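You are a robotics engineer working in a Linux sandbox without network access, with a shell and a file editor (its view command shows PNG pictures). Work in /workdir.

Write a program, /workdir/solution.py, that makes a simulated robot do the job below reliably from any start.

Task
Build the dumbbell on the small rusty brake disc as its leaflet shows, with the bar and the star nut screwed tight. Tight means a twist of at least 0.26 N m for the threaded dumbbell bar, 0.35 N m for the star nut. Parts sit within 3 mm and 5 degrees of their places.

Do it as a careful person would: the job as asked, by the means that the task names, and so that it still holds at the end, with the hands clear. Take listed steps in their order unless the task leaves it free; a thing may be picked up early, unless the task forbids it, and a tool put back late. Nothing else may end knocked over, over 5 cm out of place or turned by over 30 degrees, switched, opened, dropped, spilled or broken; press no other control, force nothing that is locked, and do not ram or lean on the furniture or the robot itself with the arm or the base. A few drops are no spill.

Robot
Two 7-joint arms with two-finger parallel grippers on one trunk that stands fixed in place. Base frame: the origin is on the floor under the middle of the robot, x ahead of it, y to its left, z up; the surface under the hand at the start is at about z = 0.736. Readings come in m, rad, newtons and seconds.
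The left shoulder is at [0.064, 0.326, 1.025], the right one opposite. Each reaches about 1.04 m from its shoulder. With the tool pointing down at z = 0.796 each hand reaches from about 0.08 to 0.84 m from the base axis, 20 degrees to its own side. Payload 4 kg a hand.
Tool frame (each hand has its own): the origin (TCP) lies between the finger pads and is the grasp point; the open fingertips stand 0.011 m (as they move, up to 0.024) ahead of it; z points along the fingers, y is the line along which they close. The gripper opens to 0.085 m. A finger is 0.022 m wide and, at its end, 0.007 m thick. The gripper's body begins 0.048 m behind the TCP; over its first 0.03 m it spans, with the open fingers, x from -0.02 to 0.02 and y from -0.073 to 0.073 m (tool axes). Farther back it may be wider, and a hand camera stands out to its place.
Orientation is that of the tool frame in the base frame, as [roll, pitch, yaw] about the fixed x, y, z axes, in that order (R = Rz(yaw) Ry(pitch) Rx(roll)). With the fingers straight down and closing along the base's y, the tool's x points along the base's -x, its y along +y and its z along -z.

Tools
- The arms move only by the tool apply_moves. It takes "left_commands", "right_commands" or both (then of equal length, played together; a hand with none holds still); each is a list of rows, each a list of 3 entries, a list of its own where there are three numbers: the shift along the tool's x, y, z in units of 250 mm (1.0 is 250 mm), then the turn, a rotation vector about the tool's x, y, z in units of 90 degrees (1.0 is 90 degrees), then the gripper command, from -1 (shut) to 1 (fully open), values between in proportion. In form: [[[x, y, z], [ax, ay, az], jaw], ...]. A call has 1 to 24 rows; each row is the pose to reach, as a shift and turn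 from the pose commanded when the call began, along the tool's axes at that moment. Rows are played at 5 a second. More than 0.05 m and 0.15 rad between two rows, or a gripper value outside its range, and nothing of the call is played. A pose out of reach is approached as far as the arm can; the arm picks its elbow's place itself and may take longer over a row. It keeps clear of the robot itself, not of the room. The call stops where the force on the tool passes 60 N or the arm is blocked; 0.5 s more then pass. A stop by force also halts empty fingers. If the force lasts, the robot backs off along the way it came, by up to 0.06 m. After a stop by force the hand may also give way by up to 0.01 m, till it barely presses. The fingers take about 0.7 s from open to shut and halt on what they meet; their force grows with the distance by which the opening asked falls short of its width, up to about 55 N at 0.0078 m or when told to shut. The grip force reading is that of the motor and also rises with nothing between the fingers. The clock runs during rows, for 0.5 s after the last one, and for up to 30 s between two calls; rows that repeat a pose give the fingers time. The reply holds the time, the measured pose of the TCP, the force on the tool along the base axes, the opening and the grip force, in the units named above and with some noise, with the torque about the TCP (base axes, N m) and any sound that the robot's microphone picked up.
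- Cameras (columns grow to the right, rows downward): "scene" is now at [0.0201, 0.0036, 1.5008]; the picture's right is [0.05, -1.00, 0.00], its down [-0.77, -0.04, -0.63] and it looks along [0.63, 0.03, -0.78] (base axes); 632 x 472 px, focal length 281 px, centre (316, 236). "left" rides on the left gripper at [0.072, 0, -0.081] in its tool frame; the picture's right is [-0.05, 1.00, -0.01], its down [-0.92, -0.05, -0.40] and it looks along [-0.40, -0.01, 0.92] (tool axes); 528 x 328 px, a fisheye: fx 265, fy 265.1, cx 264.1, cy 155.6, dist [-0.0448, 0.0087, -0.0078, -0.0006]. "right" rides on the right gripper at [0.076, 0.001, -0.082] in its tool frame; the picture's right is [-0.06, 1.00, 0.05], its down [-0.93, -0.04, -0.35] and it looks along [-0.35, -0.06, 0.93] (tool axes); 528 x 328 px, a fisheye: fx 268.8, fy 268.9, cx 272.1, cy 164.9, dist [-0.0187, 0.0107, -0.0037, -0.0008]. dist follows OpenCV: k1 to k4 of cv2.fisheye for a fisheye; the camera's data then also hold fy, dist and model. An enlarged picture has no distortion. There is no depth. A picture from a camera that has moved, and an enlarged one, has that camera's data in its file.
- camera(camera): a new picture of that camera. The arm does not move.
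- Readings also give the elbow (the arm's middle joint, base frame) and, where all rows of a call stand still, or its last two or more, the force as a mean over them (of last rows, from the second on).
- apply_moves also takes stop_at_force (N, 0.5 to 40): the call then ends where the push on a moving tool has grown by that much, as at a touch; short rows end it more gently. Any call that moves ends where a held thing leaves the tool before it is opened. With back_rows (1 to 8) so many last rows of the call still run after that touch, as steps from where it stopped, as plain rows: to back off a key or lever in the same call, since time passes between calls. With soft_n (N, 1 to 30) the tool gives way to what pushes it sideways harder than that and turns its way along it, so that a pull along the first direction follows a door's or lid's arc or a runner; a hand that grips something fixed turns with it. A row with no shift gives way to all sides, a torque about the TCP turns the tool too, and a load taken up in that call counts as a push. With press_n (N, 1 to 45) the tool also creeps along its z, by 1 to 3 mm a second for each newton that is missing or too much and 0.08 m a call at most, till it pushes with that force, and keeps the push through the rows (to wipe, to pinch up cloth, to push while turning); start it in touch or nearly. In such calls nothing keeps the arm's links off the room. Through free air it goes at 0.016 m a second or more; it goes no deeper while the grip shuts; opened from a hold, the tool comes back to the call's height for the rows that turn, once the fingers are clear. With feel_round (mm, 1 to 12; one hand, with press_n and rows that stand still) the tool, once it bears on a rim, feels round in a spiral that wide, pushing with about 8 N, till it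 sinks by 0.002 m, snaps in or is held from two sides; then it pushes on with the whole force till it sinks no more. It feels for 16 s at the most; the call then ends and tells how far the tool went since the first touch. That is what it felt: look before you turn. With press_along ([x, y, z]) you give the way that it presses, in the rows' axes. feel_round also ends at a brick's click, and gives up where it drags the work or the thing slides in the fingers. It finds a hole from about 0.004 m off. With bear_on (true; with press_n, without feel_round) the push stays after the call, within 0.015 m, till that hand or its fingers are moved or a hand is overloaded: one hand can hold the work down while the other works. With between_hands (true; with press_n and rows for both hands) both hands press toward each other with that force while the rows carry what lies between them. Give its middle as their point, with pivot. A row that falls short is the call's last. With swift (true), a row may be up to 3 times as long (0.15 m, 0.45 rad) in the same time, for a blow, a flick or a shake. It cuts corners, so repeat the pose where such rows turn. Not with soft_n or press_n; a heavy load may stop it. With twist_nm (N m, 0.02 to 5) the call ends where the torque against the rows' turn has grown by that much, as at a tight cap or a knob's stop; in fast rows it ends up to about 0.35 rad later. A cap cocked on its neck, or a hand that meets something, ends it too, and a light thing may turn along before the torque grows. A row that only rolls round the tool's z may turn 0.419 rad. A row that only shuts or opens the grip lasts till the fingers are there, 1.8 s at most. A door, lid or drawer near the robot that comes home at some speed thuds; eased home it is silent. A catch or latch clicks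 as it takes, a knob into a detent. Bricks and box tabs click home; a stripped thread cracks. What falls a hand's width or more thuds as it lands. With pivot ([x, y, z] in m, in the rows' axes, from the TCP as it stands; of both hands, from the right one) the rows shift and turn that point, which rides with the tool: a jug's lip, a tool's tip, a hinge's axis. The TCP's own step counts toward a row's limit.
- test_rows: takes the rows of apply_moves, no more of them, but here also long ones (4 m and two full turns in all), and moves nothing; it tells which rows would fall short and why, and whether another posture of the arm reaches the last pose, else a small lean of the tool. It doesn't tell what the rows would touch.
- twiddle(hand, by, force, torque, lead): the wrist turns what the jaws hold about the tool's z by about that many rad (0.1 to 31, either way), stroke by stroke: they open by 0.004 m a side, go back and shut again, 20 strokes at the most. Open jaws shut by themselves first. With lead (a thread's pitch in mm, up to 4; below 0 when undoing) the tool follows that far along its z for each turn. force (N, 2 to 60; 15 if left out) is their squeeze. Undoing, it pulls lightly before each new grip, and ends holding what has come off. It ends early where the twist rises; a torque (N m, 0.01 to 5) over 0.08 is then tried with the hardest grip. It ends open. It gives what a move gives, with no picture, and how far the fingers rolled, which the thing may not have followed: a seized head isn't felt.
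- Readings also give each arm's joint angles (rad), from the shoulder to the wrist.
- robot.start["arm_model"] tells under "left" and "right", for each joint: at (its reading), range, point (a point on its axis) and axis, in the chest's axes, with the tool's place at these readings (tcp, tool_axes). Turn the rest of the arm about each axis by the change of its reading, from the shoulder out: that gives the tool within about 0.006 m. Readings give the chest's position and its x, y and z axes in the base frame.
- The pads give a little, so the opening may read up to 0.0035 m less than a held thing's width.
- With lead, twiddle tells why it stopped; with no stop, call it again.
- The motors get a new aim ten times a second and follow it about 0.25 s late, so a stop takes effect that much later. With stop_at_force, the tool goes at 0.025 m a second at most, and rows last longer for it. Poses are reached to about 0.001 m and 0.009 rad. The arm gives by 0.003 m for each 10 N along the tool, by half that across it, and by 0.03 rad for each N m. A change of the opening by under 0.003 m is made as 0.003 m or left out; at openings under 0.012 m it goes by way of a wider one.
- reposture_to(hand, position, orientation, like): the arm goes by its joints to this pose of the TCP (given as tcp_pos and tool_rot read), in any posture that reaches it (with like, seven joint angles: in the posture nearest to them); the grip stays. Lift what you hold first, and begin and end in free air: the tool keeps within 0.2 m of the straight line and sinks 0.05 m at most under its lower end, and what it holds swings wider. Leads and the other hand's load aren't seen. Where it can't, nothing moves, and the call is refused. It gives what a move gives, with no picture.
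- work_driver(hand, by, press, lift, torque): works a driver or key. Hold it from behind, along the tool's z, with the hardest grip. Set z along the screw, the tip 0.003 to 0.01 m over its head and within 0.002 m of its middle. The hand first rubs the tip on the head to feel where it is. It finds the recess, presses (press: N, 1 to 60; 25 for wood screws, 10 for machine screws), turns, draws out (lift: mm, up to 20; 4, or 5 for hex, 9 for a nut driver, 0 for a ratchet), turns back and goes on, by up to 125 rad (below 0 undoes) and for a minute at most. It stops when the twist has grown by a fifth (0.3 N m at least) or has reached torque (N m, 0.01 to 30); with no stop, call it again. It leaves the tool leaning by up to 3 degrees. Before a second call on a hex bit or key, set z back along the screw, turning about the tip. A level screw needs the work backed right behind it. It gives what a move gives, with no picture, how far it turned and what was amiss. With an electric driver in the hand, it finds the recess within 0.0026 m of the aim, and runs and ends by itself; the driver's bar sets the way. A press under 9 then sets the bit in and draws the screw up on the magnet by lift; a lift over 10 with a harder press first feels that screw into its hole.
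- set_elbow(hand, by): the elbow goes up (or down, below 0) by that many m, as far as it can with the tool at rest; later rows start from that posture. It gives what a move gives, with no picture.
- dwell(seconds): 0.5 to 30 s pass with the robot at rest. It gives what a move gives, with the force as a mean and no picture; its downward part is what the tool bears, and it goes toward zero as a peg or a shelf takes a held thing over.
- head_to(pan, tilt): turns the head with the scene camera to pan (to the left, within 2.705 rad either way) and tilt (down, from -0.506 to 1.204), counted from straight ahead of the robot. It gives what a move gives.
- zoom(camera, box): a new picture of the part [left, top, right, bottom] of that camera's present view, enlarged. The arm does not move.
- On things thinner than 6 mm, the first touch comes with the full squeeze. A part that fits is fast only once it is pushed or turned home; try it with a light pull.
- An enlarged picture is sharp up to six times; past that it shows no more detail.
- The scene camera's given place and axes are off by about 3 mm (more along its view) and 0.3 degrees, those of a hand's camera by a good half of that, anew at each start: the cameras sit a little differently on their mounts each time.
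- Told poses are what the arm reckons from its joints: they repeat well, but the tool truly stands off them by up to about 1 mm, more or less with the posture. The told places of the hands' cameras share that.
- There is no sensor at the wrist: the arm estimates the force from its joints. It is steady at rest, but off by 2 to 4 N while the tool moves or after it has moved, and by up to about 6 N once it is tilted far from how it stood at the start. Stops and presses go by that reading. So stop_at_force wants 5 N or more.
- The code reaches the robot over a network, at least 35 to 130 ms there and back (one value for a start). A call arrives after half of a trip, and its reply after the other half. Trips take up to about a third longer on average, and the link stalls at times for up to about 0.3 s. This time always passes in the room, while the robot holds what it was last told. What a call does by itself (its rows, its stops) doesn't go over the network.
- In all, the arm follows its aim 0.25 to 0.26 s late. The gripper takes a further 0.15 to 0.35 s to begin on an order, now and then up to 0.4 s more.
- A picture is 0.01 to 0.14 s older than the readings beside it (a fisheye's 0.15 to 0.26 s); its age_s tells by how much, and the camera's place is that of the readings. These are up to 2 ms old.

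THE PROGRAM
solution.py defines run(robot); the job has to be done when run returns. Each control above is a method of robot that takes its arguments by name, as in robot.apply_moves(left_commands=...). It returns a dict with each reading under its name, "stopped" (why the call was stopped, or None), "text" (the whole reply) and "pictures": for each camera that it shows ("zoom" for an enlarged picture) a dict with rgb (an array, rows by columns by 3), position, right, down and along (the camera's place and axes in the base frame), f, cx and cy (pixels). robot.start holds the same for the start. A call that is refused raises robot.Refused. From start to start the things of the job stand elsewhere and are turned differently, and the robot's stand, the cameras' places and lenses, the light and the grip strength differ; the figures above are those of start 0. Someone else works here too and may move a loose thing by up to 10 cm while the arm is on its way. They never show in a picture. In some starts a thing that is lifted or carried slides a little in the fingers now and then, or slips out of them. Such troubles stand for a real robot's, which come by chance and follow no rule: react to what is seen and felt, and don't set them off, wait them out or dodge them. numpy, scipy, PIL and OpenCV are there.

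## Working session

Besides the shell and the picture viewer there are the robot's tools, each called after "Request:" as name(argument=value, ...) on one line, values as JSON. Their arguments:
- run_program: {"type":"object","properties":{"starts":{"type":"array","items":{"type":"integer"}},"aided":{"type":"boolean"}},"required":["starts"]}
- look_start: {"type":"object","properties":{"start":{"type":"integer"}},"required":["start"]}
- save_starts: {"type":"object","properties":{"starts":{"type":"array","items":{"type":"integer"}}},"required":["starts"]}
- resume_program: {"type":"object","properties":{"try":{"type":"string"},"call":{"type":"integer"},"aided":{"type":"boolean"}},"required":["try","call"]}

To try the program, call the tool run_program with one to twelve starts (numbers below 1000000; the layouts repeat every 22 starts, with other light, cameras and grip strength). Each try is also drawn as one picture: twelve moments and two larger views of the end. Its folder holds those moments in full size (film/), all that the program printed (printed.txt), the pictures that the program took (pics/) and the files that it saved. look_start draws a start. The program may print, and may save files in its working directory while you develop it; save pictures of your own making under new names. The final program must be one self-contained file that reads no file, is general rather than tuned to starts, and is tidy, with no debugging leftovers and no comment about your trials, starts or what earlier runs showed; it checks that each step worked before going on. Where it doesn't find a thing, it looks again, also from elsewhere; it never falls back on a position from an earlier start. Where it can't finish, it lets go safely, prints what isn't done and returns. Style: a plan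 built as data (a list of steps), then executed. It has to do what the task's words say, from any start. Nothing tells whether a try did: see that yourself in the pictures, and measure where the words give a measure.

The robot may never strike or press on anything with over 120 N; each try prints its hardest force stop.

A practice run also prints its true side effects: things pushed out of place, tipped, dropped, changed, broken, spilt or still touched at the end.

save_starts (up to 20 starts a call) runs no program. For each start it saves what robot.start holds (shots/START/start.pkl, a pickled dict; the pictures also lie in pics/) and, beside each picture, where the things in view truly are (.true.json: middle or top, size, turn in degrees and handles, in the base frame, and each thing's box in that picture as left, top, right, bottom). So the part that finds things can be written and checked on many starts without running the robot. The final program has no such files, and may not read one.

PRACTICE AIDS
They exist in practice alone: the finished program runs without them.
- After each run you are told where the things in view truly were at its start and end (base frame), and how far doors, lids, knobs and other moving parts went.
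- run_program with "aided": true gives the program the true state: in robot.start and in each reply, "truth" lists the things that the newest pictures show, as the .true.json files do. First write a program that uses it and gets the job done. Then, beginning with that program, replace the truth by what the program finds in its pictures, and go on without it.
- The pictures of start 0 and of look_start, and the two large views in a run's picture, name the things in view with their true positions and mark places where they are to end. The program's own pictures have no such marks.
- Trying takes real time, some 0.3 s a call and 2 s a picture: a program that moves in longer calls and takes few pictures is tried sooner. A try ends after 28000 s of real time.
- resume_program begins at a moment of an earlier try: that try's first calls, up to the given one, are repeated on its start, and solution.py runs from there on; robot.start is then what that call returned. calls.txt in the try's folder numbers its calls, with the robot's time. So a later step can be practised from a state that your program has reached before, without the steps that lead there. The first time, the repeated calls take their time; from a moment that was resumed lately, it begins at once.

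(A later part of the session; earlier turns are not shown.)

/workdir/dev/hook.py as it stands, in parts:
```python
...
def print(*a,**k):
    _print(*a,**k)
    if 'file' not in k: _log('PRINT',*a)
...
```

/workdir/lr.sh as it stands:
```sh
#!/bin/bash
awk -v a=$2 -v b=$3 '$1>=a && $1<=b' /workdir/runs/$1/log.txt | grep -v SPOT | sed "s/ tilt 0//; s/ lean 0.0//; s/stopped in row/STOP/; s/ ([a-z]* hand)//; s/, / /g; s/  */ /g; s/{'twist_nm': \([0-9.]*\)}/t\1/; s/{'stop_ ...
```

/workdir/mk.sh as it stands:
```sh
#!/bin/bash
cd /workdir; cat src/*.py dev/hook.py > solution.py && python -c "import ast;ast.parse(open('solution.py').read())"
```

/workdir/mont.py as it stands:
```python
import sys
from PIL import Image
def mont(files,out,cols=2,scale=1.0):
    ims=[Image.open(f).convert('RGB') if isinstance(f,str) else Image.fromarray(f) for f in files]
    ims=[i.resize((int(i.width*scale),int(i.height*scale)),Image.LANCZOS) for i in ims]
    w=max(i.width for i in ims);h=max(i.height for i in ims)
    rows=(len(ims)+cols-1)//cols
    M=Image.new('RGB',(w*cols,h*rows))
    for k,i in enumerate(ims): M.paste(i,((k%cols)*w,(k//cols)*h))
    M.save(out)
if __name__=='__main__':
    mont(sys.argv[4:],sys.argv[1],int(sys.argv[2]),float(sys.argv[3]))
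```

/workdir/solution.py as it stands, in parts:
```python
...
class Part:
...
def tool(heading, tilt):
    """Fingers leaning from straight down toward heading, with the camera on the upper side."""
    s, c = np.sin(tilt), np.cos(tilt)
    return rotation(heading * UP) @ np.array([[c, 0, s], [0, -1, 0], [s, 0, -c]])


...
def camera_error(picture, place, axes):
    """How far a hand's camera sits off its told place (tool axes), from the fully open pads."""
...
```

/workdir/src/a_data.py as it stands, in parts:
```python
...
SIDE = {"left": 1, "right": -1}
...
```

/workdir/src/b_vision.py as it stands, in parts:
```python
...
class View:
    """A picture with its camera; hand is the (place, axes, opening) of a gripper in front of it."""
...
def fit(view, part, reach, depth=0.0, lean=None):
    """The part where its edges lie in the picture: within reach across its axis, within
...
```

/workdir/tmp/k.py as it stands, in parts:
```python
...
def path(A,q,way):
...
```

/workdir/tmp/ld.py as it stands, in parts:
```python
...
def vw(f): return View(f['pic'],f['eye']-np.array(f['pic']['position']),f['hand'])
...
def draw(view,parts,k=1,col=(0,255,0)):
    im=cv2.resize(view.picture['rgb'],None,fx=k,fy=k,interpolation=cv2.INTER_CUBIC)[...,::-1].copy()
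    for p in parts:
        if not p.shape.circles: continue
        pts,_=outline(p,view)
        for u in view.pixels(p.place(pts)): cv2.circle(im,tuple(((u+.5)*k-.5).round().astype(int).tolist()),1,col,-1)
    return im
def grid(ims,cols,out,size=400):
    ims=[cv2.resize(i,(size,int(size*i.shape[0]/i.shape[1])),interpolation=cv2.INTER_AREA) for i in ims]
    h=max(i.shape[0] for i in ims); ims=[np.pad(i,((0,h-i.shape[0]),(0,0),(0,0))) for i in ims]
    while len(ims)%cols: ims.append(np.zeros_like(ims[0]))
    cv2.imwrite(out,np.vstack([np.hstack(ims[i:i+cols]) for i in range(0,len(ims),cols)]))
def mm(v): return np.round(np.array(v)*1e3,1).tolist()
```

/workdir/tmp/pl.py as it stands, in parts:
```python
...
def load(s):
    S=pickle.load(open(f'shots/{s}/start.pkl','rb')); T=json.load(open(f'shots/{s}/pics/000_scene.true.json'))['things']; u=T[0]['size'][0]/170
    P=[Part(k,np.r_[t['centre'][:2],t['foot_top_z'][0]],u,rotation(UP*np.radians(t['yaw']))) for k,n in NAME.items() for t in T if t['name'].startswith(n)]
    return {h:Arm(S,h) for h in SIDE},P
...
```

```bash
cd /workdir && sed -n 1,185p src/b_vision.py
```

```text
# ------------------------------------------------------------------ vision

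class View:
    """A picture with its camera; hand is the (place, axes, opening) of a gripper in front of it."""

    def __init__(self, picture, shift=0.0, hand=None):
        self.picture, self.hand = picture, hand
        self.eye = np.asarray(picture["position"], float) + shift
        self.axes = np.array([picture[k] for k in ("right", "down", "along")], float)
        self.size = np.array(picture["rgb"].shape[1::-1])
        self.known_slopes = {}

    def pixels(self, points):
        c = self.picture
        x, y, z = np.moveaxis((np.asarray(points) - self.eye) @ self.axes.T, -1, 0)
        if c.get("model") == "fisheye":
            off = np.maximum(np.hypot(x, y), 1e-9)
            angle = np.arctan2(off, z)
            gain = angle * np.polyval([*c["dist"][::-1], 1], angle ** 2) / off
        else:
            gain = 1 / np.maximum(z, 1e-6)
        return np.stack([c["cx"] + c["f"] * x * gain, c["cy"] + c.get("fy", c["f"]) * y * gain], -1)

    def pixel_size(self, point):
        return np.linalg.norm(point - self.eye) / self.picture["f"]

    def shows(self, points):
        """Which points lie in the picture and not behind the gripper."""
        uv = self.pixels(points)
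        seen = ((uv > 2) & (uv < self.size - 3)).all(-1)
        if self.hand:
            place, axes, opening = self.hand
            eye = (self.eye - place) @ axes
            rays = (points - self.eye) @ axes + 1e-12
            for low, high in finger_boxes(opening):
                a, b = (np.array(low) - 0.001 - eye) / rays, (np.array(high) + 0.001 - eye) / rays
                enter, leave = np.minimum(a, b).max(-1), np.maximum(a, b).min(-1)
                seen &= ~((enter < leave) & (enter < 1) & (leave > 0))
        return seen

    @staticmethod
    def sample(planes, uv):
        return [map_coordinates(p, [uv[..., 1], uv[..., 0]], order=1) for p in planes]

    def slopes(self, blur):
        """Products of the picture's slopes along its columns and rows."""
        if blur not in self.known_slopes:
            smooth = cv2.GaussianBlur(np.log(self.picture["rgb"].astype("f4") + 12), (0, 0), blur)
            gy, gx = np.gradient(smooth, axis=(0, 1))
            self.known_slopes[blur] = [(a * b).sum(2) * float(blur) ** 2 for a, b in ((gx, gx), (gx, gy), (gy, gy))]
        return self.known_slopes[blur]

    @staticmethod
    def clarity(xx, xy, yy, angle):
        """From 0 to 1, how clearly such slopes make an edge that runs at this angle."""
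        u, v = np.cos(angle), np.sin(angle)
        across = np.abs(xx * v * v - 2 * xy * u * v + yy * u * u)
        strength = np.maximum(np.sqrt(across) - 2 * np.sqrt(np.abs(xx + yy - across)), 0)
        return strength / (strength + 0.08)

    def edge_maps(self, slack):
        """For 24 angles, how clearly (0 to 255) an edge runs at that angle within slack of each pixel."""
        near = cv2.getStructuringElement(cv2.MORPH_ELLIPSE, (2 * round(slack) + 1,) * 2)
        return np.array([cv2.dilate((255 * self.clarity(*self.slopes(1.6), a)).astype("u1"), near)
                         for a in np.arange(24) * np.pi / 24])

    def strokes(self, points, tangents):
        """Where the points lie in the picture, and at what angles their tangents run."""
        uv = self.pixels(points)
        return uv, heading_of(np.moveaxis(self.pixels(points + 1e-4 * tangents) - uv, -1, 0))

    def edge(self, points, tangents, blur):
        """For each point, how clearly an edge runs along its tangent."""
        uv, angle = self.strokes(points, tangents)
        return self.clarity(*self.sample(self.slopes(blur), uv), angle)

    def colours(self):
        """Log brightness, red over green and green over blue of each pixel."""
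        smooth = cv2.GaussianBlur(self.picture["rgb"].astype("f4"), (0, 0), 0.8)
        r, g, b = np.moveaxis(np.log(smooth + 6), -1, 0)
        return np.dstack([(r + g) / 2, r - g, g - b])

    def hull(self, points):
        """The pixels that lie among these points."""
        corners = cv2.convexHull(self.pixels(points).round().astype("i4"))
        return cv2.fillConvexPoly(np.zeros(self.size[::-1], "u1"), corners, 1) > 0

    def covered(self, parts, margin):
        """The pixels that these parts take up."""
        mask = np.zeros(self.size[::-1], bool)
        for part in parts:
            for _, radius, bottom, top in part.shape.tubes:
                mask |= self.hull(part.place(np.vstack([ring(radius + margin, z, 24) for z in (bottom, top)])))
        return mask


def stitch(pictures):
    """Joins enlarged pictures of one camera at rest into a single one."""
    first = pictures[0]
    sizes = [np.array(p["rgb"].shape[1::-1]) for p in pictures]
    centres = [np.array([p["cx"], p["cy"]]) for p in pictures]
    gains = [first["f"] / p["f"] for p in pictures]
    centre = np.max([c * g for c, g in zip(centres, gains)], 0)
    size = (centre + np.max([(s - c) * g for s, c, g in zip(sizes, centres, gains)], 0)).astype(int)
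    rgb = np.zeros((size[1], size[0], 3), "u1")
    for picture, own, gain in zip(pictures, centres, gains):
        cv2.warpAffine(picture["rgb"], np.c_[gain * np.eye(2), centre - gain * own], tuple(size.tolist()),
                       dst=rgb, borderMode=cv2.BORDER_TRANSPARENT)
    return dict(first, rgb=rgb, cx=centre[0], cy=centre[1])


def climb(merit, start, step):
    """The nearest peak of merit."""
    simplex = start + np.vstack([np.zeros(len(start)), step * np.eye(len(start))])
    options = {"initial_simplex": simplex, "xatol": step / 30, "fatol": 1e-3}
    return minimize(lambda x: -merit(x), start, method="Nelder-Mead", options=options).x


def line(start, end, count):
    """Points and tangents along the middle of a straight edge."""
    start, span = np.array(start, float), np.subtract(end, start)
    share = np.linspace(0.12, 0.88, count)[:, None]
    return start + span * share, np.tile(span / np.linalg.norm(span), (count, 1))


def joined(edges):
    return np.vstack([e[0] for e in edges]), np.vstack([e[1] for e in edges])


def camera_error(picture, place, axes):
    """How far a hand's camera sits off its told place (tool axes), from the fully open pads."""
    x, inner, outer, tip, back = 0.0107, 0.04255, 0.0492, 0.0108, -0.0255
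    ends = [((x, inner, back), (x, inner, tip)), ((-x, inner, back), (-x, inner, tip)),
            ((x, outer, back), (x, outer, tip)), ((x, inner, tip), (-x, inner, tip)),
            ((x, inner, back), (-x, inner, back)), ((x, inner, back), (x, outer, back)),
            ((x, inner, tip - 0.0016), (x, outer, tip - 0.0016))]
    points, tangents = joined([line(np.multiply(a, (1, s, 1)), np.multiply(b, (1, s, 1)), 10)
                               for a, b in ends for s in (1, -1)])
    view = View(picture)

    def merit(error, blur=0.8):
        return view.edge(place + (points - error[..., None, :]) @ axes.T, tangents @ axes.T, blur).mean(-1)

    trials = lattice(*[np.arange(-n, n + 1) * 0.001 for n in (5, 5, 8)]).reshape(-1, 3)
    error = climb(merit, trials[merit(trials, 1.8).argmax()], 0.0005)
    return error, merit(error)


def lobe_edges(*heights):
    """Ridges of the star nut's six rounded lobes, at these heights and between them."""
    root, end, side = 17.5, 27.8, 3.1
    ends = [((root, y, z), (end, y, z)) for z in heights for y in (side, -side)]
    ends += [((end, -side, z), (end, side, z)) for z in heights]
    ends += [((end, y, a), (end, y, b)) for a, b in zip(heights, heights[1:]) for y in (side, -side)]
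    return [line(turn @ a, turn @ b, 5) for turn in rotation(np.arange(6)[:, None] * LOBE * UP) for a, b in ends]


def outline(part, view):
    """Points and tangents, in the part's own frame, of the edges that this view can see."""
    shape, eye = part.shape, (view.eye - part.foot) @ part.turn / part.unit
    facing = (eye[2] - shape.height / 2) * part.unit / np.linalg.norm(view.eye - part.middle)
    sideways, nut = part.fallen and abs(facing) < 0.6, part.kind == "star nut"
    circles, tubes, edges = list(shape.circles), shape.tubes[:1] if nut else shape.tubes, []
    if part.fallen and part.kind != "bar":
        circles = [(r, z if facing > 0 else shape.height - z) for r, z in circles if abs(facing) > 0.3]
    for radius, height in circles + [(tube[1], z) for tube in tubes for z in tube[2:] if sideways]:
        points = ring(radius, height, 40 + int(radius))
        edges.append((points, np.cross(UP, points) / radius))
    for _, radius, bottom, top in tubes:
        if (sideways or top - bottom > 1.4 * radius) and np.hypot(*eye[:2]) > 1.2 * radius:
            for sign in (1, -1):
                angle = heading_of(eye) + sign * np.arccos(radius / np.hypot(*eye[:2]))
                x, y = radius * np.cos(angle), radius * np.sin(angle)
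                edges.append(line((x, y, bottom), (x, y, top), 4 + int((top - bottom) / (2 if sideways else 4))))
    if nut and abs(part.turn[2, 2]) < 0.9:
        edges += lobe_edges(7.5, 18)
    points, tangents = joined(edges)
    rays = (eye - points) / np.linalg.norm(eye - points, axis=1, keepdims=True)
    march = points + np.geomspace(1, 260, 50)[:, None, None] * rays
    out, z = np.hypot(march[..., 0], march[..., 1]), march[..., 2]
    solid = not nut or (out < 16) | (out < 27) & (abs(z - 12.8) < 4.7) & (abs(wrap(heading_of(march.T).T, LOBE)) < 0.12)
    seen = view.shows(part.place(points))
    for inner, outer, bottom, top in shape.tubes + ((0, 9.5, 0, part.bar),):
        seen &= ~(solid & (out > inner + 1.5) & (out < outer - 0.5) & (z > bottom) & (z < top - 0.3)).any(0)
    return points[seen], tangents[seen]
```

```bash
cd /workdir && sed -n 186,234p src/b_vision.py; cat runs/026_start133/pics/274_zoom.json | head -c 700; echo; cat > tmp/bt.py <<'EOF'
import json,sys
from PIL import Image
sys.path.insert(0,'.')
from solution import *
def pic(f):
    d=json.load(open(f[:-4]+'.json')); d['rgb']=np.array(Image.open(f).convert('RGB')); return d
for n in (274,275,287,288,299):
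    p=pic(f'runs/026_start133/pics/{n}_zoom.png'); v=View(p)
    out=[]
    for dz in (-.004,-.002,0,.002,.004):
        part=Part('bar tip',np.array([.577,.017,.742+.0056+dz]),.00093)
        r=fit(v,part,.008); out.append((round(float(r.match),2),np.round((r.foot-part.foot)[:2]*1e3,1).tolist()))
    print(n,out)
EOF
python tmp/bt.py
```

```text
def fit(view, part, reach, depth=0.0, lean=None):
    """The part where its edges lie in the picture: within reach across its axis, within
    depth along the line of sight and, if lean gives an axis, turned about that."""
    height = part.shape.circles[0][1]
    pixel = view.pixel_size(part.at(height))
    step = max(pixel, reach / 12, 0.0004)
    sight = (part.at(height) - view.eye) / np.linalg.norm(part.at(height) - view.eye)
    ways = np.array([part.turn[:, 0], part.turn[:, 1]] + ([sight] if depth else []))
    limits = np.array([reach, reach, depth][:len(ways)])

    def moved(x):
        turn = rotation(lean * x[-1] * 20) @ part.turn if len(x) > len(ways) else part.turn
        foot = part.at(height) + x[:len(ways)] @ ways - turn[:, 2] * height * part.unit
        return replace(part, foot=foot, turn=turn)

    def refine(x, blur):
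        points, tangents = outline(moved(x), view)
        if len(points) < 20:
            return x, 0.0

        def merit(y):
            trial = moved(y)
            doubt = 0.02 * np.sum((y[:len(ways)] / limits) ** 4) + 400 * np.sum(y[len(ways):] ** 2)
            return view.edge(trial.place(points), tangents @ trial.turn.T, blur).mean() - doubt

        x = climb(merit, x, blur * pixel)
        return x, merit(x)

    points, tangents = outline(part, view)
    if len(points) < 20:
        return replace(part, match=0.0)
    across = np.arange(-reach, reach + step / 2, step)
    trials = lattice(across, across, *([np.linspace(-depth, depth, 7)[1:-1]] if depth else []))
    coarse = round(max(1.0, 0.8 * step / pixel), 1)
    scores = view.edge(part.place(points) + (trials @ ways)[..., None, :], tangents @ part.turn.T, coarse).mean(-1)
    peaks = scores == maximum_filter(scores, 3)
    results = []
    for x in trials[peaks][np.argsort(-scores[peaks])[:3]]:
        if lean is not None:
            x = np.append(x, 0.0)
        if coarse > 1.5:
            x, _ = refine(x, coarse)
        results.append(refine(x, 1.0))
    x, match = max(results, key=lambda r: r[1])
    return replace(moved(x), match=match)


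{"position": [0.5513, -0.0379, 1.1557], "right": [0.922, -0.3868, 0.0214], "down": [-0.3143, -0.7793, -0.5422], "along": [0.2263, 0.4931, -0.84], "f": 1371.8, "cx": 295.4, "cy": -104.2, "age_s": 0.202}
274 [(0.32, [-3.5, -0.8]), (0.23, [-4.0, -1.4]), (0.2, [-4.3, -2.0]), (0.18, [-4.6, -2.6]), (0.19, [-5.0, -3.0])]
275 [(0.32, [-3.6, -0.8]), (0.23, [-4.0, -1.4]), (0.22, [-4.4, -2.1]), (0.19, [-4.6, -2.4]), (0.19, [-5.1, -3.1])]
287 [(0.32, [-3.9, -1.1]), (0.23, [-4.3, -1.6]), (0.2, [-4.7, -2.3]), (0.18, [-5.0, -2.9]), (0.18, [-5.3, -3.2])]
288 [(0.33, [-3.8, -1.1]), (0.22, [-4.2, -1.7]), (0.19, [-4.6, -2.1]), (0.18, [-4.9, -2.6]), (0.18, [-5.2, -3.1])]
299 [(0.34, [-3.4, -0.3]), (0.23, [-3.7, -0.9]), (0.2, [-4.2, -1.4]), (0.18, [-4.7, -2.1]), (0.18, [-5.0, -2.7])]
```

```bash
cd /workdir && cat > tmp/bt.py <<'EOF'
import json,sys
from PIL import Image
sys.path.insert(0,'.')
from solution import *
def pic(f):
    d=json.load(open(f[:-4]+'.json')); d['rgb']=np.array(Image.open(f).convert('RGB')); return d
p=pic('runs/026_start133/pics/011_right.png'); print({k:v for k,v in p.items() if k!='rgb'})
e,m=camera_error(p,np.array([.42,-.39,1.15]),tool(0,0)); print(e*1e3,m)
import glob
for n in (177,208,241,274,299):
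    p=pic(f'runs/026_start133/pics/{n}_zoom.png'); v=View(p)
    out=[]
    for dz in np.arange(-.012,.001,.002):
        part=Part('bar tip',np.array([.577,.017,.742+.0056+dz]),.00093)
        r=fit(v,part,.008); out.append((round(float(r.match),2),np.round((r.foot-part.foot)[:2]*1e3,1).tolist()))
    print(n,out)
EOF
python tmp/bt.py; grep -h BASE runs/02[2-5]*/log.txt | awk 'NR%2==0' | cut -c1-200 | sed 's/0\.[0-9]\{8,\}//' | head -50
```

```text
{'position': [0.4985, -0.3861, 1.2376], 'right': [-0.0161, -0.997, 0.0764], 'down': [-0.9193, 0.0449, 0.3911], 'along': [-0.3933, -0.064, -0.9172], 'f': 251.7, 'cx': 248.2, 'cy': 169.9, 'fy': 251.7, 'dist': [-0.0122, 0.0092, -0.0096, -0.0009], 'model': 'fisheye', 'age_s': 0.184}
[ 2.24003499  0.71303755 -1.90425389] 0.4753381120706775
177 [(0.0, [0.0, 0.0]), (0.0, [0.0, 0.0]), (0.0, [0.0, 0.0]), (0.0, [0.0, 0.0]), (0.0, [0.0, 0.0]), (0.0, [0.0, 0.0]), (0.0, [0.0, 0.0])]
208 [(0.0, [0.0, 0.0]), (0.0, [0.0, 0.0]), (0.0, [0.0, 0.0]), (0.0, [0.0, 0.0]), (0.0, [0.0, 0.0]), (0.0, [0.0, 0.0]), (0.0, [0.0, 0.0])]
241 [(0.0, [0.0, 0.0]), (0.0, [0.0, 0.0]), (0.0, [0.0, 0.0]), (0.0, [0.0, 0.0]), (0.0, [0.0, 0.0]), (0.0, [0.0, 0.0]), (0.0, [0.0, 0.0])]
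274 [(0.24, [-2.7, 1.1]), (0.34, [-2.7, 1.0]), (0.38, [-3.0, 0.3]), (0.38, [-3.3, -0.3]), (0.32, [-3.5, -0.8]), (0.23, [-4.0, -1.4]), (0.2, [-4.3, -2.0])]
299 [(0.25, [-2.3, 2.4]), (0.31, [-2.6, 1.7]), (0.35, [-2.9, 1.0]), (0.38, [-3.2, 0.4]), (0.34, [-3.4, -0.3]), (0.23, [-3.7, -0.9]), (0.2, [-4.2, -1.4])]
30 BASE [508.6, 62.4, 741.2] unit 1.0337  err [-1.4, -0.6, 0.2] tilt 0 yaw -90.0 head [-7.7, -1.7, 0.0] cams [[-0.3, -0.8, 1.1], [2.1, -0.3, -3.6]]
30 BASE [540.7, 55.2, 736.1] unit 1.0474  err [-1.3, 0.2, 0.1] tilt 0 yaw -77.0 head [5.1, -3.2, 0.0] cams [[2.5, -0.4, 0.0], [0.2, 1.4, 0.3]]
30 BASE [564.5, 40.4, 740.3] unit 0.9360  err [-2.5, 0.4, -1.7] tilt 0 yaw -62.0 head [-1.8, 4.1, 0.0] cams [[0.0, 0.0, 0.0], [-1.0, 2.4, 3.7]]
30 BASE [585.1, -11.1, 730.5] unit 0.9652  err [-1.9, 0.9, -0.5] tilt 0 yaw -76.0 head [-2.5, 0.5, 0.0] cams [[0.8, 0.4, -0.7], [0.9, -0.2, -3.1]]
30 BASE [568.8, 24.0, 741.0] unit 0.9280  err [0.8, -1.0, -1.0] tilt 0 yaw -92.0 head [-3.0, -0.2, 0.0] cams [[1.9, 0.2, -3.0], [-0.4, 0.1, 1.5]]
41 BASE [492.2, 65.7, 739.8] unit 1.0755  err [-0.8, -0.3, 0.8] tilt 0 yaw -95.0 head [7.6, 0.8, 0.0] cams [[-1.9, -3.6, -1.0], [1.6, -0.5, 0.6]]
16 BASE [512.4, 21.1, 740.4] unit 1.0161  err [-0.6, 0.1, -3.6] tilt 0 yaw -78.0 head [3.7, 0.6, 0.0] cams [[-0.1, -0.5, -1.5], [-1.5, 1.6, 4.5]]
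16 BASE [504.4, 1.3, 741.0] unit 0.9474  err [-0.6, -0.7, 2.0] tilt 0 yaw -103.0 head [-4.4, -7.5, 0.0] cams [[-0.7, -0.2, 0.3], [-1.4, -0.5, 2.1]]
16 BASE [555.7, 23.5, 741.1] unit 1.0417  err [-2.3, 2.5, 7.1] tilt 0 yaw -89.0 head [-0.4, 4.3, 0.0] cams [[-0.3, -2.5, 1.5], [-0.2, -0.6, 0.6]]
16 BASE [594.7, -45.0, 740.5] unit 0.9625  err [1.7, -0.0, -6.5] tilt 0 yaw -79.0 head [-6.8, 1.8, 0.0] cams [[1.6, -0.3, -2.4], [-0.4, 1.6, 1.6]]
16 BASE [541.3, 57.4, 740.3] unit 1.0392  err [-0.7, 2.4, 4.3] tilt 0 yaw -78.0 head [5.8, 5.6, 0.0] cams [[0.0, -0.0, -0.2], [0.8, 0.8, -2.5]]
16 BASE [569.2, 24.4, 740.4] unit 0.9320  err [1.2, -0.6, -1.6] tilt 0 yaw -92.0 head [2.6, 4.3, 0.0] cams [[1.5, -0.2, 0.0], [0.2, 0.6, 3.7]]
16 BASE [508.7, 64.9, 740.5] unit 1.0345  err [-1.3, 2.9, -0.5] tilt 0 yaw -90.0 head [4.4, 0.8, 0.0] cams [[0.9, 1.5, -1.9], [-0.6, 1.8, 2.8]]
16 BASE [563.1, 26.6, 740.8] unit 1.0757  err [-0.9, -1.4, 1.8] tilt 0 yaw -95.0 head [-6.7, -3.6, 0.0] cams [[-1.7, 0.4, 0.2], [-0.9, 0.1, 1.4]]
16 BASE [566.8, 39.5, 740.2] unit 0.9413  err [0.8, 1.5, -1.8] tilt 0 yaw -62.0 head [13.8, -3.0, 0.0] cams [[0.1, -0.9, 0.4], [-0.4, -1.1, -0.2]]
16 BASE [545.3, 34.5, 740.7] unit 0.9971  err [-0.7, 0.5, -0.3] tilt 0 yaw -88.0 head [-5.0, 7.0, 0.0] cams [[0.9, 1.0, 2.2], [-0.4, 1.1, 1.2]]
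16 BASE [514.0, 20.6, 740.7] unit 1.0160  err [1.0, -0.4, -3.3] tilt 0 yaw -78.0 head [-4.5, -2.8, 0.0] cams [[1.6, -0.4, -2.3], [1.5, 0.5, -1.4]]
16 BASE [592.1, -46.1, 740.5] unit 0.9630  err [-0.9, -1.1, -6.5] tilt 0 yaw -79.0 head [-2.1, -5.5, 0.0] cams [[0.9, 0.1, -2.2], [0.7, -0.3, -0.9]]
16 BASE [505.8, 1.3, 740.3] unit 0.9507  err [0.8, -0.7, 1.3] tilt 0 yaw -103.0 head [5.0, -1.7, 0.0] cams [[-0.8, -2.3, -2.7], [-1.8, 1.7, 2.0]]
16 BASE [584.8, -12.7, 740.4] unit 0.9468  err [-2.2, -0.7, 9.4] tilt 0 yaw -76.0 head [10.6, -0.6, 0.0] cams [[-1.4, -0.6, 0.2], [2.1, -1.0, -2.0]]
16 BASE [533.3, 73.1, 740.9] unit 0.9703  err [-1.7, 2.1, 9.9] tilt 0 yaw -94.0 head [7.6, 0.7, 0.0] cams [[4.0, -0.0, -5.8], [0.1, 2.2, 2.3]]
16 BASE [558.1, 22.7, 740.5] unit 1.0451  err [0.1, 0.7, 6.5] tilt 0 yaw -89.0 head [2.7, 5.5, 0.0] cams [[1.4, 0.1, -1.0], [-2.1, -1.2, 3.0]]
16 BASE [541.2, 52.9, 741.0] unit 1.0373  err [-0.8, -2.1, 5.0] tilt 0 yaw -78.0 head [-2.3, -4.4, 0.0] cams [[0.5, -2.2, 0.6], [-0.7, 0.4, 0.8]]
16 BASE [567.3, 23.1, 741.0] unit 0.9277  err [-0.7, -1.9, -1.0] tilt 0 yaw -92.0 head [-1.8, -3.3, 0.0] cams [[0.7, -0.1, -1.6], [-0.8, 0.3, -0.6]]
16 BASE [510.4, 63.2, 740.5] unit 1.0355  err [0.4, 1.2, -0.5] tilt 0 yaw -90.0 head [1.6, -2.0, 0.0] cams [[-0.4, 0.9, -0.5], [1.5, -0.3, -1.2]]
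16 BASE [563.7, 28.1, 740.8] unit 1.0739  err [-0.3, 0.1, 1.8] tilt 0 yaw -95.0 head [-3.1, 0.2, 0.0] cams [[0.3, -1.1, 1.0], [0.3, -0.1, -0.2]]
16 BASE [566.0, 39.2, 740.3] unit 0.9414  err [-0.0, 0.2, -1.7] tilt 0 yaw -62.0 head [1.3, -0.4, 0.0] cams [[0.5, 1.6, -3.3], [-2.3, 0.7, 4.6]]
16 BASE [545.0, 33.9, 740.6] unit 0.9992  err [-1.0, 0.9, -0.4] tilt 0 yaw -88.0 head [2.2, 2.0, 0.0] cams [[-0.2, -2.1, -2.2], [0.2, -0.3, 2.8]]
16 BASE [594.3, -44.9, 740.4] unit 0.9663  err [1.3, 0.1, -6.6] tilt 0 yaw -79.0 head [-5.6, -1.3, 0.0] cams [[2.7, -1.4, -0.6], [0.0, 0.1, 0.1]]
16 BASE [505.3, 0.7, 740.4] unit 0.9486  err [0.3, -1.3, 1.4] tilt 0 yaw -103.0 head [4.8, -3.3, 0.0] cams [[0.4, -0.9, -1.1], [0.4, 1.9, 1.3]]
16 BASE [585.3, -13.3, 740.7] unit 0.9455  err [-1.7, -1.3, 9.7] tilt 0 yaw -76.0 head [8.2, 0.2, 0.0] cams [[4.1, 1.1, -5.6], [-0.5, 0.1, -0.6]]
16 BASE [532.9, 70.9, 740.9] unit 0.9687  err [-2.1, -0.1, 9.9] tilt 0 yaw -94.0 head [2.7, -1.0, 0.0] cams [[1.1, 0.2, -2.0], [-1.4, -0.0, 0.5]]
16 BASE [566.3, 24.8, 740.7] unit 0.9277  err [-1.7, -0.2, -1.3] tilt 0 yaw -92.0 head [-5.1, 0.4, 0.0] cams [[1.4, -0.2, -4.3], [0.4, -0.4, 2.5]]
16 BASE [564.4, 27.5, 740.4] unit 1.0771  err [0.4, -0.5, 1.4] tilt 0 yaw -95.0 head [-2.0, -2.6, 0.0] cams [[-0.2, -0.1, -0.8], [-1.1, -0.4, 1.0]]
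16 BASE [566.3, 38.2, 740.7] unit 0.9385  err [0.3, 0.2, -1.3] tilt 0 yaw -62.0 head [4.7, -2.5, 0.0] cams [[0.4, -1.3, -2.3], [0.9, 0.9, -0.4]]
16 BASE [513.1, 19.6, 740.1] unit 1.0167  err [0.1, -1.4, -3.9] tilt 0 yaw -78.0 head [1.4, 1.6, 0.0] cams [[1.9, -0.3, 0.5], [-2.2, -1.3, 3.1]]
16 BASE [595.4, -44.8, 740.1] unit 0.9670  err [2.4, 0.2, -6.9] tilt 0 yaw -79.0 head [1.1, 1.0, 0.0] cams [[0.9, 0.0, -0.5], [-0.3, 1.2, 0.2]]
16 BASE [533.3, 71.4, 741.3] unit 0.9652  err [-1.7, 0.4, 10.3] tilt 0 yaw -94.0 head [-2.9, 5.5, 0.0] cams [[-3.7, -1.2, 2.6], [-2.0, -0.7, 1.5]]
16 BASE [558.3, 19.7, 741.1] unit 1.0428  err [0.3, -2.3, 7.1] tilt 0 yaw -89.0 head [6.7, -5.8, 0.0] cams [[-1.2, -0.2, 2.0], [-0.9, -0.7, 1.9]]
16 BASE [510.3, 62.8, 740.4] unit 1.0360  err [0.3, 0.8, -0.6] tilt 0 yaw -90.0 head [1.5, -2.4, 0.0] cams [[-0.4, 0.9, -0.5], [1.5, -0.3, -1.3]]
```

```bash
cd /workdir && cat tmp/ld.py | head -30; cat > tmp/bd.py <<'EOF'
import glob,sys,pickle
sys.path.insert(0,'.')
from solution import *
NAME={'rim':'rusty','hub':'rusty','grey disc':'grey','bar tip':'threaded','grip':'dumbbell grip','sprocket':'timing','guard':'hand g','washer':'thick brass','star nut':'star'}
rows={}
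for d in sorted(glob.glob('runs/02[345]*/data.pkl'))[int(sys.argv[1])::3]:
    try: D=pickle.load(open(d,'rb'))
    except Exception: continue
    for f in D['fits']:
        if f['who']!='sight' or f['args'][1] or f['res']['match']<.15: continue
        part=Part(**f['part']); v=View(f['pic'],hand=f['hand']); v.eye=f['eye']
        if part.kind not in('bar tip','sprocket','grip'): continue
        t=min([np.array(t['centre'][:2]) for t in f['truth'] if t['name'].startswith(NAME[part.kind])],key=lambda c:np.linalg.norm(c-part.foot[:2]))
        r=fit(v,part,f['args'][0],0.008)
        rows.setdefault((part.kind,f['args'][0]),[]).append([f['res']['match'],r.match,np.linalg.norm(f['res']['foot'][:2]-t)*1e3,np.linalg.norm(r.foot[:2]-t)*1e3,(r.foot[2]-part.foot[2])*1e3])
for k,a in rows.items():
    a=np.array(a); print(k,len(a)); 
    for q in (0,10,50,90,100): print('  ',q,np.percentile(a,q,axis=0).round(2))
EOF
time python tmp/bd.py 0
```

```text
import pickle,glob,sys,os
sys.path.insert(0,'/workdir')
exec(''.join(open(f).read() for f in sorted(glob.glob('/workdir/src/*.py'))))
from mont import mont
def load(run): return pickle.load(open(f'/workdir/runs/{run}/data.pkl','rb'))
def vw(f): return View(f['pic'],f['eye']-np.array(f['pic']['position']),f['hand'])
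NAME={'rim':'rusty','hub':'rusty','rusty disc':'rusty','grey disc':'grey','bar':'threaded','bar tip':'threaded','grip':'dumbbell grip','sprocket':'timing','guard':'hand g','washer':'thick brass','star nut':'star','block':'bar block'}
def tr(truth,kind,near=None):
    c=[(np.r_[t['centre'][:2],t['foot_top_z'][0]],t) for t in truth if t['name'].startswith(NAME[kind])]
    if not c: return None,None
    return min(c,key=lambda x:0 if near is None else np.linalg.norm(x[0]-near))
def draw(view,parts,k=1,col=(0,255,0)):
    im=cv2.resize(view.picture['rgb'],None,fx=k,fy=k,interpolation=cv2.INTER_CUBIC)[...,::-1].copy()
    for p in parts:
        if not p.shape.circles: continue
        pts,_=outline(p,view)
        for u in view.pixels(p.place(pts)): cv2.circle(im,tuple(((u+.5)*k-.5).round().astype(int).tolist()),1,col,-1)
    return im
def grid(ims,cols,out,size=400):
    ims=[cv2.resize(i,(size,int(size*i.shape[0]/i.shape[1])),interpolation=cv2.INTER_AREA) for i in ims]
    h=max(i.shape[0] for i in ims); ims=[np.pad(i,((0,h-i.shape[0]),(0,0),(0,0))) for i in ims]
    while len(ims)%cols: ims.append(np.zeros_like(ims[0]))
    cv2.imwrite(out,np.vstack([np.hstack(ims[i:i+cols]) for i in range(0,len(ims),cols)]))
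def mm(v): return np.round(np.array(v)*1e3,1).tolist()
('bar tip', 0.014) 13
   0 [ 0.37  0.4   0.08  0.41 -1.9 ]
   10 [ 0.41  0.43  0.33  0.9  -1.59]
   50 [ 0.49  0.51  0.99  1.1  -1.07]
   90 [ 0.51  0.53  1.49  1.67 -0.94]
   100 [ 0.52  0.53  1.55  1.79 -0.54]
('bar tip', 0.008) 74
   0 [ 0.33  0.38  0.05  0.03 -2.76]
   10 [ 0.38  0.42  0.29  0.26 -2.14]
   50 [ 0.45  0.46  0.96  0.95 -1.12]
   90 [ 0.52  0.54  1.58  1.5  -0.25]
   100 [0.6  0.6  1.74 1.94 0.89]
('sprocket', 0.014) 22
   0 [ 0.32  0.33  0.23  0.03 -1.99]
   10 [ 0.38  0.38  0.32  0.52 -1.07]
   50 [0.43 0.45 1.12 1.24 0.08]
   90 [0.48 0.49 1.57 1.7  1.87]
   100 [0.55 0.56 1.91 1.98 2.9 ]
('grip', 0.014) 16
   0 [ 0.45  0.53  0.27  0.3  -0.81]
   10 [ 0.55  0.58  0.38  0.4  -0.74]
   50 [ 0.59  0.6   0.98  1.01 -0.1 ]
   90 [0.63 0.63 1.61 1.57 1.36]
   100 [0.64 0.65 2.09 2.13 2.36]
real	0m33.325s
user	0m31.832s
sys	0m0.994s
```

```bash
cd /workdir && sed -n 345,366p runs/026_start138/calls.txt | tr '\n' ';'; ./mk.sh; echo "PLAN=PLAN[:3]" >> solution.py; tail -25 solution.py | cut -c1-200
```

```text
345 599.3 s zoom;346 601.3 s apply_moves;347 606.0 s apply_moves;348 606.8 s apply_moves;349 609.5 s apply_moves;350 609.6 s zoom;351 612.0 s apply_moves;352 615.0 s apply_moves;353 616.4 s apply_moves;354 616.5 s zoom;355 616.6 s zoom;356 617.8 s zoom;357 617.9 s zoom;358 630.1 s reposture_to;359 631.9 s apply_moves;360 632.0 s zoom;361 635.1 s apply_moves;362 637.5 s apply_moves;363 637.6 s zoom;364 640.1 s apply_moves;365 642.1 s apply_moves;366 643.5 s apply_moves;_wrap(Planner,'nudging',lambda r,t,*a:_log('NUDGE %.1fs'%t,r[0],r[1],_mm(r[2][3][0]),_mm(r[2][4][0])))
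_ANY=[]
def _any(r,t,views,part,middles,z0):
    p=r[0]; c=[u for u in _ST['truth'] if u['name'].startswith(_NAME[p.kind])]; u=min(c,key=lambda u:np.linalg.norm(u['centre']-p.middle)) if c else None
    _log('ANY %.0fs'%t,p.kind,len(middles),_mm(p.middle),'tilt %.0f'%np.degrees(np.arccos(p.turn[2,2])),[round(float(q.match),2) for q in r[::3]],u and ('err',_mm(p.middle-u['centre']),u['tilt']))
    _ANY.append(dict(n=_ST['n'],views=[dict(pic=v.picture,eye=v.eye,hand=v.hand) for v in views],part=vars(part).copy(),middles=middles,res=vars(p).copy(),truth=_ST['truth']))
_faw=fit_any_way
def fit_any_way(*a):
    t=time.process_time(); r=_faw(*a); _any(r,time.process_time()-t,*a); return r
_wrap(Builder,'lower',lambda r,t,b,h,p,g,axis,height:_log('LOWERED',p.kind,_mm(b.carried(p,g,h.pose).foot-axis-UP*height*p.unit)))
_print=print
def print(*a,**k):
    _print(*a,**k)
    if 'file' not in k: _log('PRINT',*a)
_wrap(Builder,'wind',lambda r,t,b,h,p,*a:_log('WOUND',p.kind,_rel()))
_tg=Builder.tighten
def _tighten(h,ax,idle,tq,most):
    r=_tg(h,ax,idle,tq,most); _log('TIGHTEN',most,'idle %.2f'%idle,'angle %.2f'%r[0],'twist %.2f'%(r[1] or 0),_rel(),'grip',h.reading('finger_force')); return r
Builder.tighten=staticmethod(_tighten)
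_run=run
def run(robot):
    try: _run(_Spy(robot))
    finally: pickle.dump(dict(fits=_FITS,views=_VIEWS,any=_ANY),open('data.pkl','wb'))
_wrap(Builder,'note_holes',lambda r,t,b,s:_log('HOLES %.0f'%np.degrees(heading_of(b.base.turn[:,0])),_rel()))
PLAN=PLAN[:3]
```

Request:
run_program(starts=[133], aided=true)

```text
start 133: the program ran to its end; ended at 189 s after 90 calls; force stops 0; side effects: none; picture: runs/027_start133/film.png
truly, at the start (base frame, m): rusty dumbbell disc middle [0.568, 0.025, 0.756], turned -92.0 degrees; timing sprocket middle [0.4, -0.057, 0.753], turned -143.0 degrees; hand guard middle [0.713, -0.19, 0.748], turned -93.0 degrees; dumbbell grip middle [0.609, -0.109, 0.791], turned -116.0 degrees; hand guard middle [0.621, -0.262, 0.748], turned -75.0 degrees; timing sprocket middle [0.488, -0.235, 0.753], turned -104.0 degrees; grey dumbbell disc middle [0.534, 0.241, 0.766], turned -96.0 degrees; thick brass washer middle [0.511, -0.332, 0.747], turned -57.0 degrees; threaded dumbbell bar middle [0.722, 0.135, 0.879], turned -159.0 degrees; star nut middle [0.753, 0.275, 0.752], turned -91.0 degrees; bar block middle [0.722, 0.135, 0.756], turned -122.0 degrees; white spacer middle [0.504, 0.449, 0.747], turned -81.0 degrees
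truly, at the end (base frame, m): rusty dumbbell disc middle [0.569, 0.024, 0.756], turned -93.0 degrees; timing sprocket middle [0.4, -0.057, 0.753], turned -143.0 degrees; hand guard middle [0.713, -0.19, 0.748], turned -93.0 degrees; dumbbell grip middle [0.609, -0.109, 0.791], turned -116.0 degrees; hand guard middle [0.621, -0.262, 0.748], turned -75.0 degrees; timing sprocket middle [0.488, -0.235, 0.753], turned -104.0 degrees; grey dumbbell disc middle [0.534, 0.241, 0.766], turned -96.0 degrees; thick brass washer middle [0.511, -0.332, 0.747], turned -57.0 degrees; threaded dumbbell bar middle [0.569, 0.024, 0.875], turned -121.0 degrees; star nut middle [0.753, 0.275, 0.752], turned -91.0 degrees; white spacer middle [0.504, 0.449, 0.747], turned -81.0 degrees; black pulley wheel middle [0.589, 0.48, 0.752], turned -107.0 degrees; white spacer middle [0.543, 0.545, 0.747], turned -61.0 degrees
fit bar: the bar tip is not where it was expected
The dumbbell is built, with the bar and the star nut tight.
```

```bash
cd /workdir && grep -v " mv \|SPOT" runs/027_start133/log.txt | sed 's/ lean 0.0//; s/ tilt 0//' | cut -c1-210; grep press_n runs/027_start133/log.txt | cut -c1-160; python - <<'EOF'
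exec(open('tmp/ld.py').read())
D=load('027_start133'); ims=[]
for f in D['fits']:
    p=Part(**f['res']); v=vw(f); r=fit(v,Part(**f['part']),f['args'][0],.012)
    print(f['n'],p.kind,round(p.match,2),round(r.match,2),mm(r.foot-f['part']['foot']), f['pic']['f'],f['pic']['rgb'].shape)
    ims.append(draw(v,[p]))
grid(ims,5,'tmp/m.png',300)
EOF
```

```text
16 FIT find hand rusty disc m 0.65 moved [-4.3, -2.9, -0.4] err [-1.6, -3.4, -2.4] yaw -92.0
16 BASE [566.4, 21.6, 740.0] unit 0.9364 0.6495836048531809 err [-1.6, -3.4, -2.0] yaw -92.0 head [-4.1, -2.5, 0.0] cams [[0.0, 0.0, 0.0], [2.6, 0.9, -2.0]]
18 FIT survey head rim m 0.63 moved [0.7, 0.5, 0.0] err [-0.9, -2.8, -2.0] yaw -92.0
19 FIT from_head head rusty disc m 0.71 moved [-0.6, -0.8, 0.0] err [-1.5, -3.7, -2.0] yaw -92.0
30 FIT check_unmoved head rusty disc m 0.72 moved [1.9, 0.9, 0.0] err [-1.6, -3.8, -2.0] yaw -93.0
30 FIT check_unmoved head rusty disc m 0.72 moved [1.9, 1.0, 0.0] err [-1.6, -3.7, -2.0] yaw -93.0
30 BASE [566.3, 21.7, 741.2] unit 0.9342 0.6495836048531809 err [-3.7, -4.3, -0.8] yaw -93.0 head [-3.4, -2.4, 0.0] cams [[0.0, 0.0, 0.0], [2.6, 0.9, -2.0]]
32 FIT survey head rim m 0.64 moved [2.5, 0.3, 0.0] err [-1.2, -4.0, -0.8] yaw -93.0
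34 FIT survey head rim m 0.63 moved [0.0, 0.1, 0.0] err [-1.2, -4.0, -0.8] yaw -93.0
34 JOB 0.2s bar right [722.2, 133.7, 757.0] heading 1.22 1.2 slanted to [567.0, 16.4]
36 FIT from_head head rim m 0.66 moved [-0.6, 0.5, 0.0] err [-1.8, -3.5, -0.8] yaw -93.0
40 FIT sight hand hub m 0.63 moved [0.9, 2.7, 0.0] err [-0.3, -1.3, -0.8] yaw -93.0
45 FIT sight hand bar tip m 0.20 moved [0.8, 0.4, 0.0] err [1.1, -1.0, -1.0] yaw -159.0
46 FIT sight hand bar tip m 0.21 moved [0.9, 0.5, 0.0] err [1.1, -0.8, -1.0] yaw -159.0
52 FIT survey head rim m 0.63 moved [0.1, 0.2, 0.0] err [-1.1, -3.8, -0.8] yaw -93.0
52 PRINT fit bar: the bar tip is not where it was expected
54 FIT survey head rim m 0.63 moved [-0.2, -0.2, 0.0] err [-1.2, -4.0, -0.8] yaw -93.0
62 ANY 57s bar 473 [720.7, 132.5, 880.0] [0.52, 0.19, 0.17] ('err', [-1.3, -2.5, 1.0], 0)
62 JOB 0.3s bar right [720.6, 132.5, 757.0] heading 0.61 1.2 slanted to [566.9, 16.3]
64 FIT from_head head rim m 0.66 moved [-0.5, 0.5, 0.0] err [-1.8, -3.5, -0.8] yaw -93.0
68 FIT sight hand hub m 0.64 moved [0.8, 2.9, 0.0] err [-0.4, -1.1, -0.8] yaw -93.0
73 FIT sight hand bar tip m 0.27 moved [1.9, 1.6, 0.0] err [0.5, -0.9, -1.0] yaw -159.0
80 FIT check_unmoved head rim m 0.49 moved [0.6, 0.5, 0.0] err [-1.2, -2.9, -0.8] yaw -93.0
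80 FIT check_unmoved head rim m 0.49 moved [0.6, 0.5, 0.0] err [-1.2, -2.9, -0.8] yaw -93.0
81 FIT in_hand hand bar m 0.58 moved [0.7, 2.3, -0.0] lean 0.4 err [0.9, -0.2, -0.7] yaw -121.0
81 FIT in_hand hand bar m 0.58 moved [-0.1, -0.5, 0.0] lean 0.7 err [0.7, -0.6, -0.7] yaw -121.0
84 LOWERED bar [0.5, -2.0, 1.7]
86 FIT sight hand bar m 0.41 moved [0.5, -1.3, 0.0] err [1.1, -0.3, -3.1] yaw -121.0
90 PRINT The dumbbell is built, with the bar and the star nut tight.
25   mv r 62.8 12 {'press_n': 25, 'bear_on': True} [0.5579, -0.0511, 0.7912] 0.668 F [-4.4, 0.1, 24.8] Mz -0.43 w 0.0 20.9 rel -92.0/293.0/68.0 q [0.4, 1.0, -0.
16 rusty disc 0.65 0.65 [-4.3, -2.9, -0.4] 959.5 (528, 528, 3)
40 hub 0.63 0.67 [1.8, 4.9, -3.7] 1386.4 (528, 528, 3)
45 bar tip 0.2 0.42 [1.5, 1.6, -4.4] 1219.6 (528, 528, 3)
46 bar tip 0.21 0.42 [1.5, 1.8, -4.7] 1219.6 (528, 528, 3)
68 hub 0.64 0.68 [1.5, 4.8, -3.2] 1386.4 (528, 528, 3)
73 bar tip 0.27 0.43 [3.1, 2.4, -4.5] 1223.9 (528, 528, 3)
81 bar 0.58 0.61 [0.9, 2.9, 6.8] 548.3 (528, 528, 3)
81 bar 0.58 0.63 [0.0, 0.1, 8.1] 548.3 (528, 528, 3)
86 bar 0.41 0.53 [0.8, -0.5, -2.7] 1158.6 (528, 528, 3)
```

View /workdir/tmp/m.png

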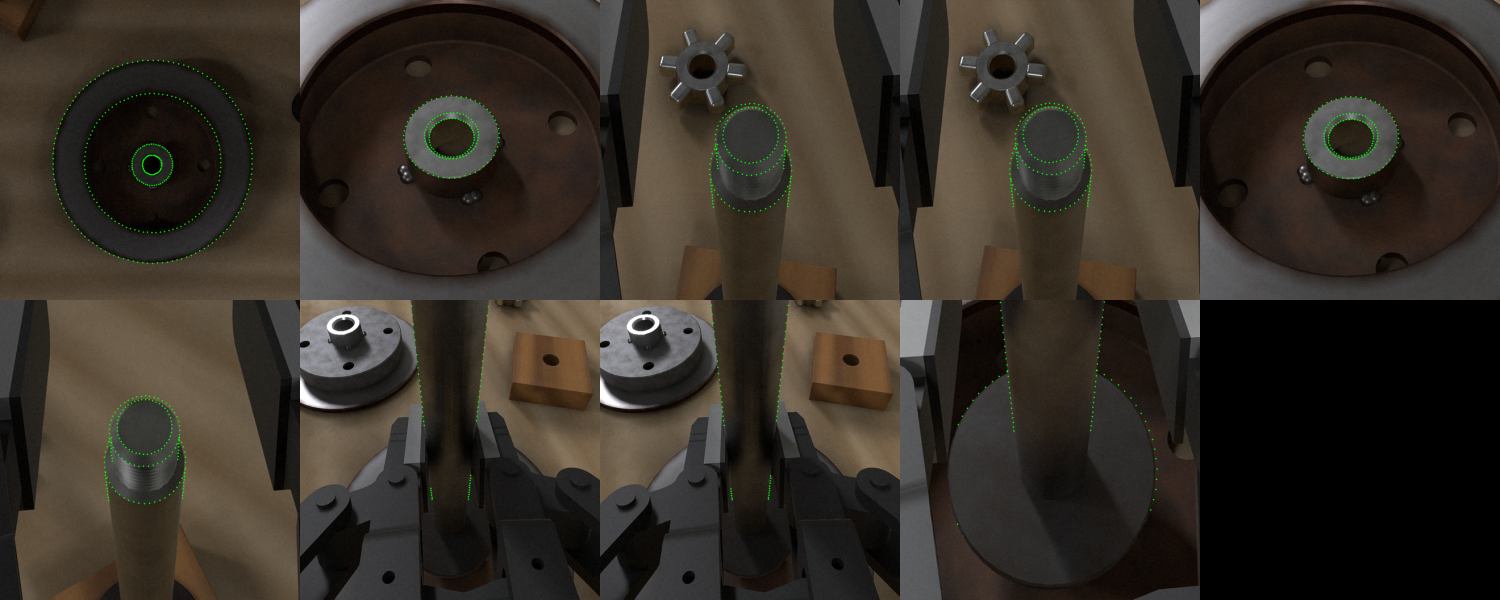

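```bash
cd /workdir && cat > tmp/cal.py <<'EOF'
import json,sys,glob
from PIL import Image
exec(open('tmp/ld.py').read())
def pic(f):
    d=json.load(open(f[:-4]+'.json')); d['rgb']=np.array(Image.open(f).convert('RGB')); return d
START={'left':(np.array([0.462, 0.2854, 1.0477]),tool(0,0)),'right':(np.array([0.4994, -0.2151, 1.0389]),tool(0,0))}
out=[]
for r in sorted(glob.glob('runs/02[3-6]*')):
    for h in SIDE:
        fs=sorted(glob.glob(f'{r}/pics/0[01]*_{h}.png'))
        if len(fs)<2: continue
        e,m=camera_error(pic(fs[1]),np.array([.42,.39*SIDE[h],1.15]),tool(0,0))
        out.append((round(float(m),2),r[5:],h,mm(e),fs[1]))
out.sort()
for o in out[:14]: print(o[:4])
print(np.percentile([o[0] for o in out if o[2]=='left'],[0,10,50]),np.percentile([o[0] for o in out if o[2]=='right'],[0,10,50]))
grid([cv2.imread(o[4]) for o in out[:4]],2,'tmp/m.png',528)
EOF
python tmp/cal.py
```

```text
(0.29, '026_start133', 'left', [-2.1, -0.5, 4.1])
(0.41, '023_start76', 'right', [-0.0, 2.3, 2.3])
(0.41, '025_start111', 'left', [1.3, -0.2, -4.5])
(0.42, '023_start77', 'left', [1.5, -0.1, -0.8])
(0.43, '025_start113', 'right', [-1.8, -0.3, 1.1])
(0.44, '023_start66', 'left', [0.1, -0.7, -0.3])
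(0.44, '023_start67', 'left', [1.7, -0.1, 0.3])
(0.44, '023_start72', 'right', [1.5, 0.5, -1.5])
(0.44, '023_start73', 'left', [0.4, 0.5, -1.7])
(0.44, '024_start98', 'right', [-1.3, 0.1, 0.2])
(0.44, '025_start120', 'right', [-2.0, -0.5, 1.1])
(0.44, '026_start132', 'right', [0.7, -0.9, 0.6])
(0.44, '026_start137', 'left', [1.8, -0.2, -0.8])
(0.45, '023_start71', 'right', [-0.3, 1.2, 1.0])
[0.29 0.44 0.47] [0.41 0.44 0.48]
```

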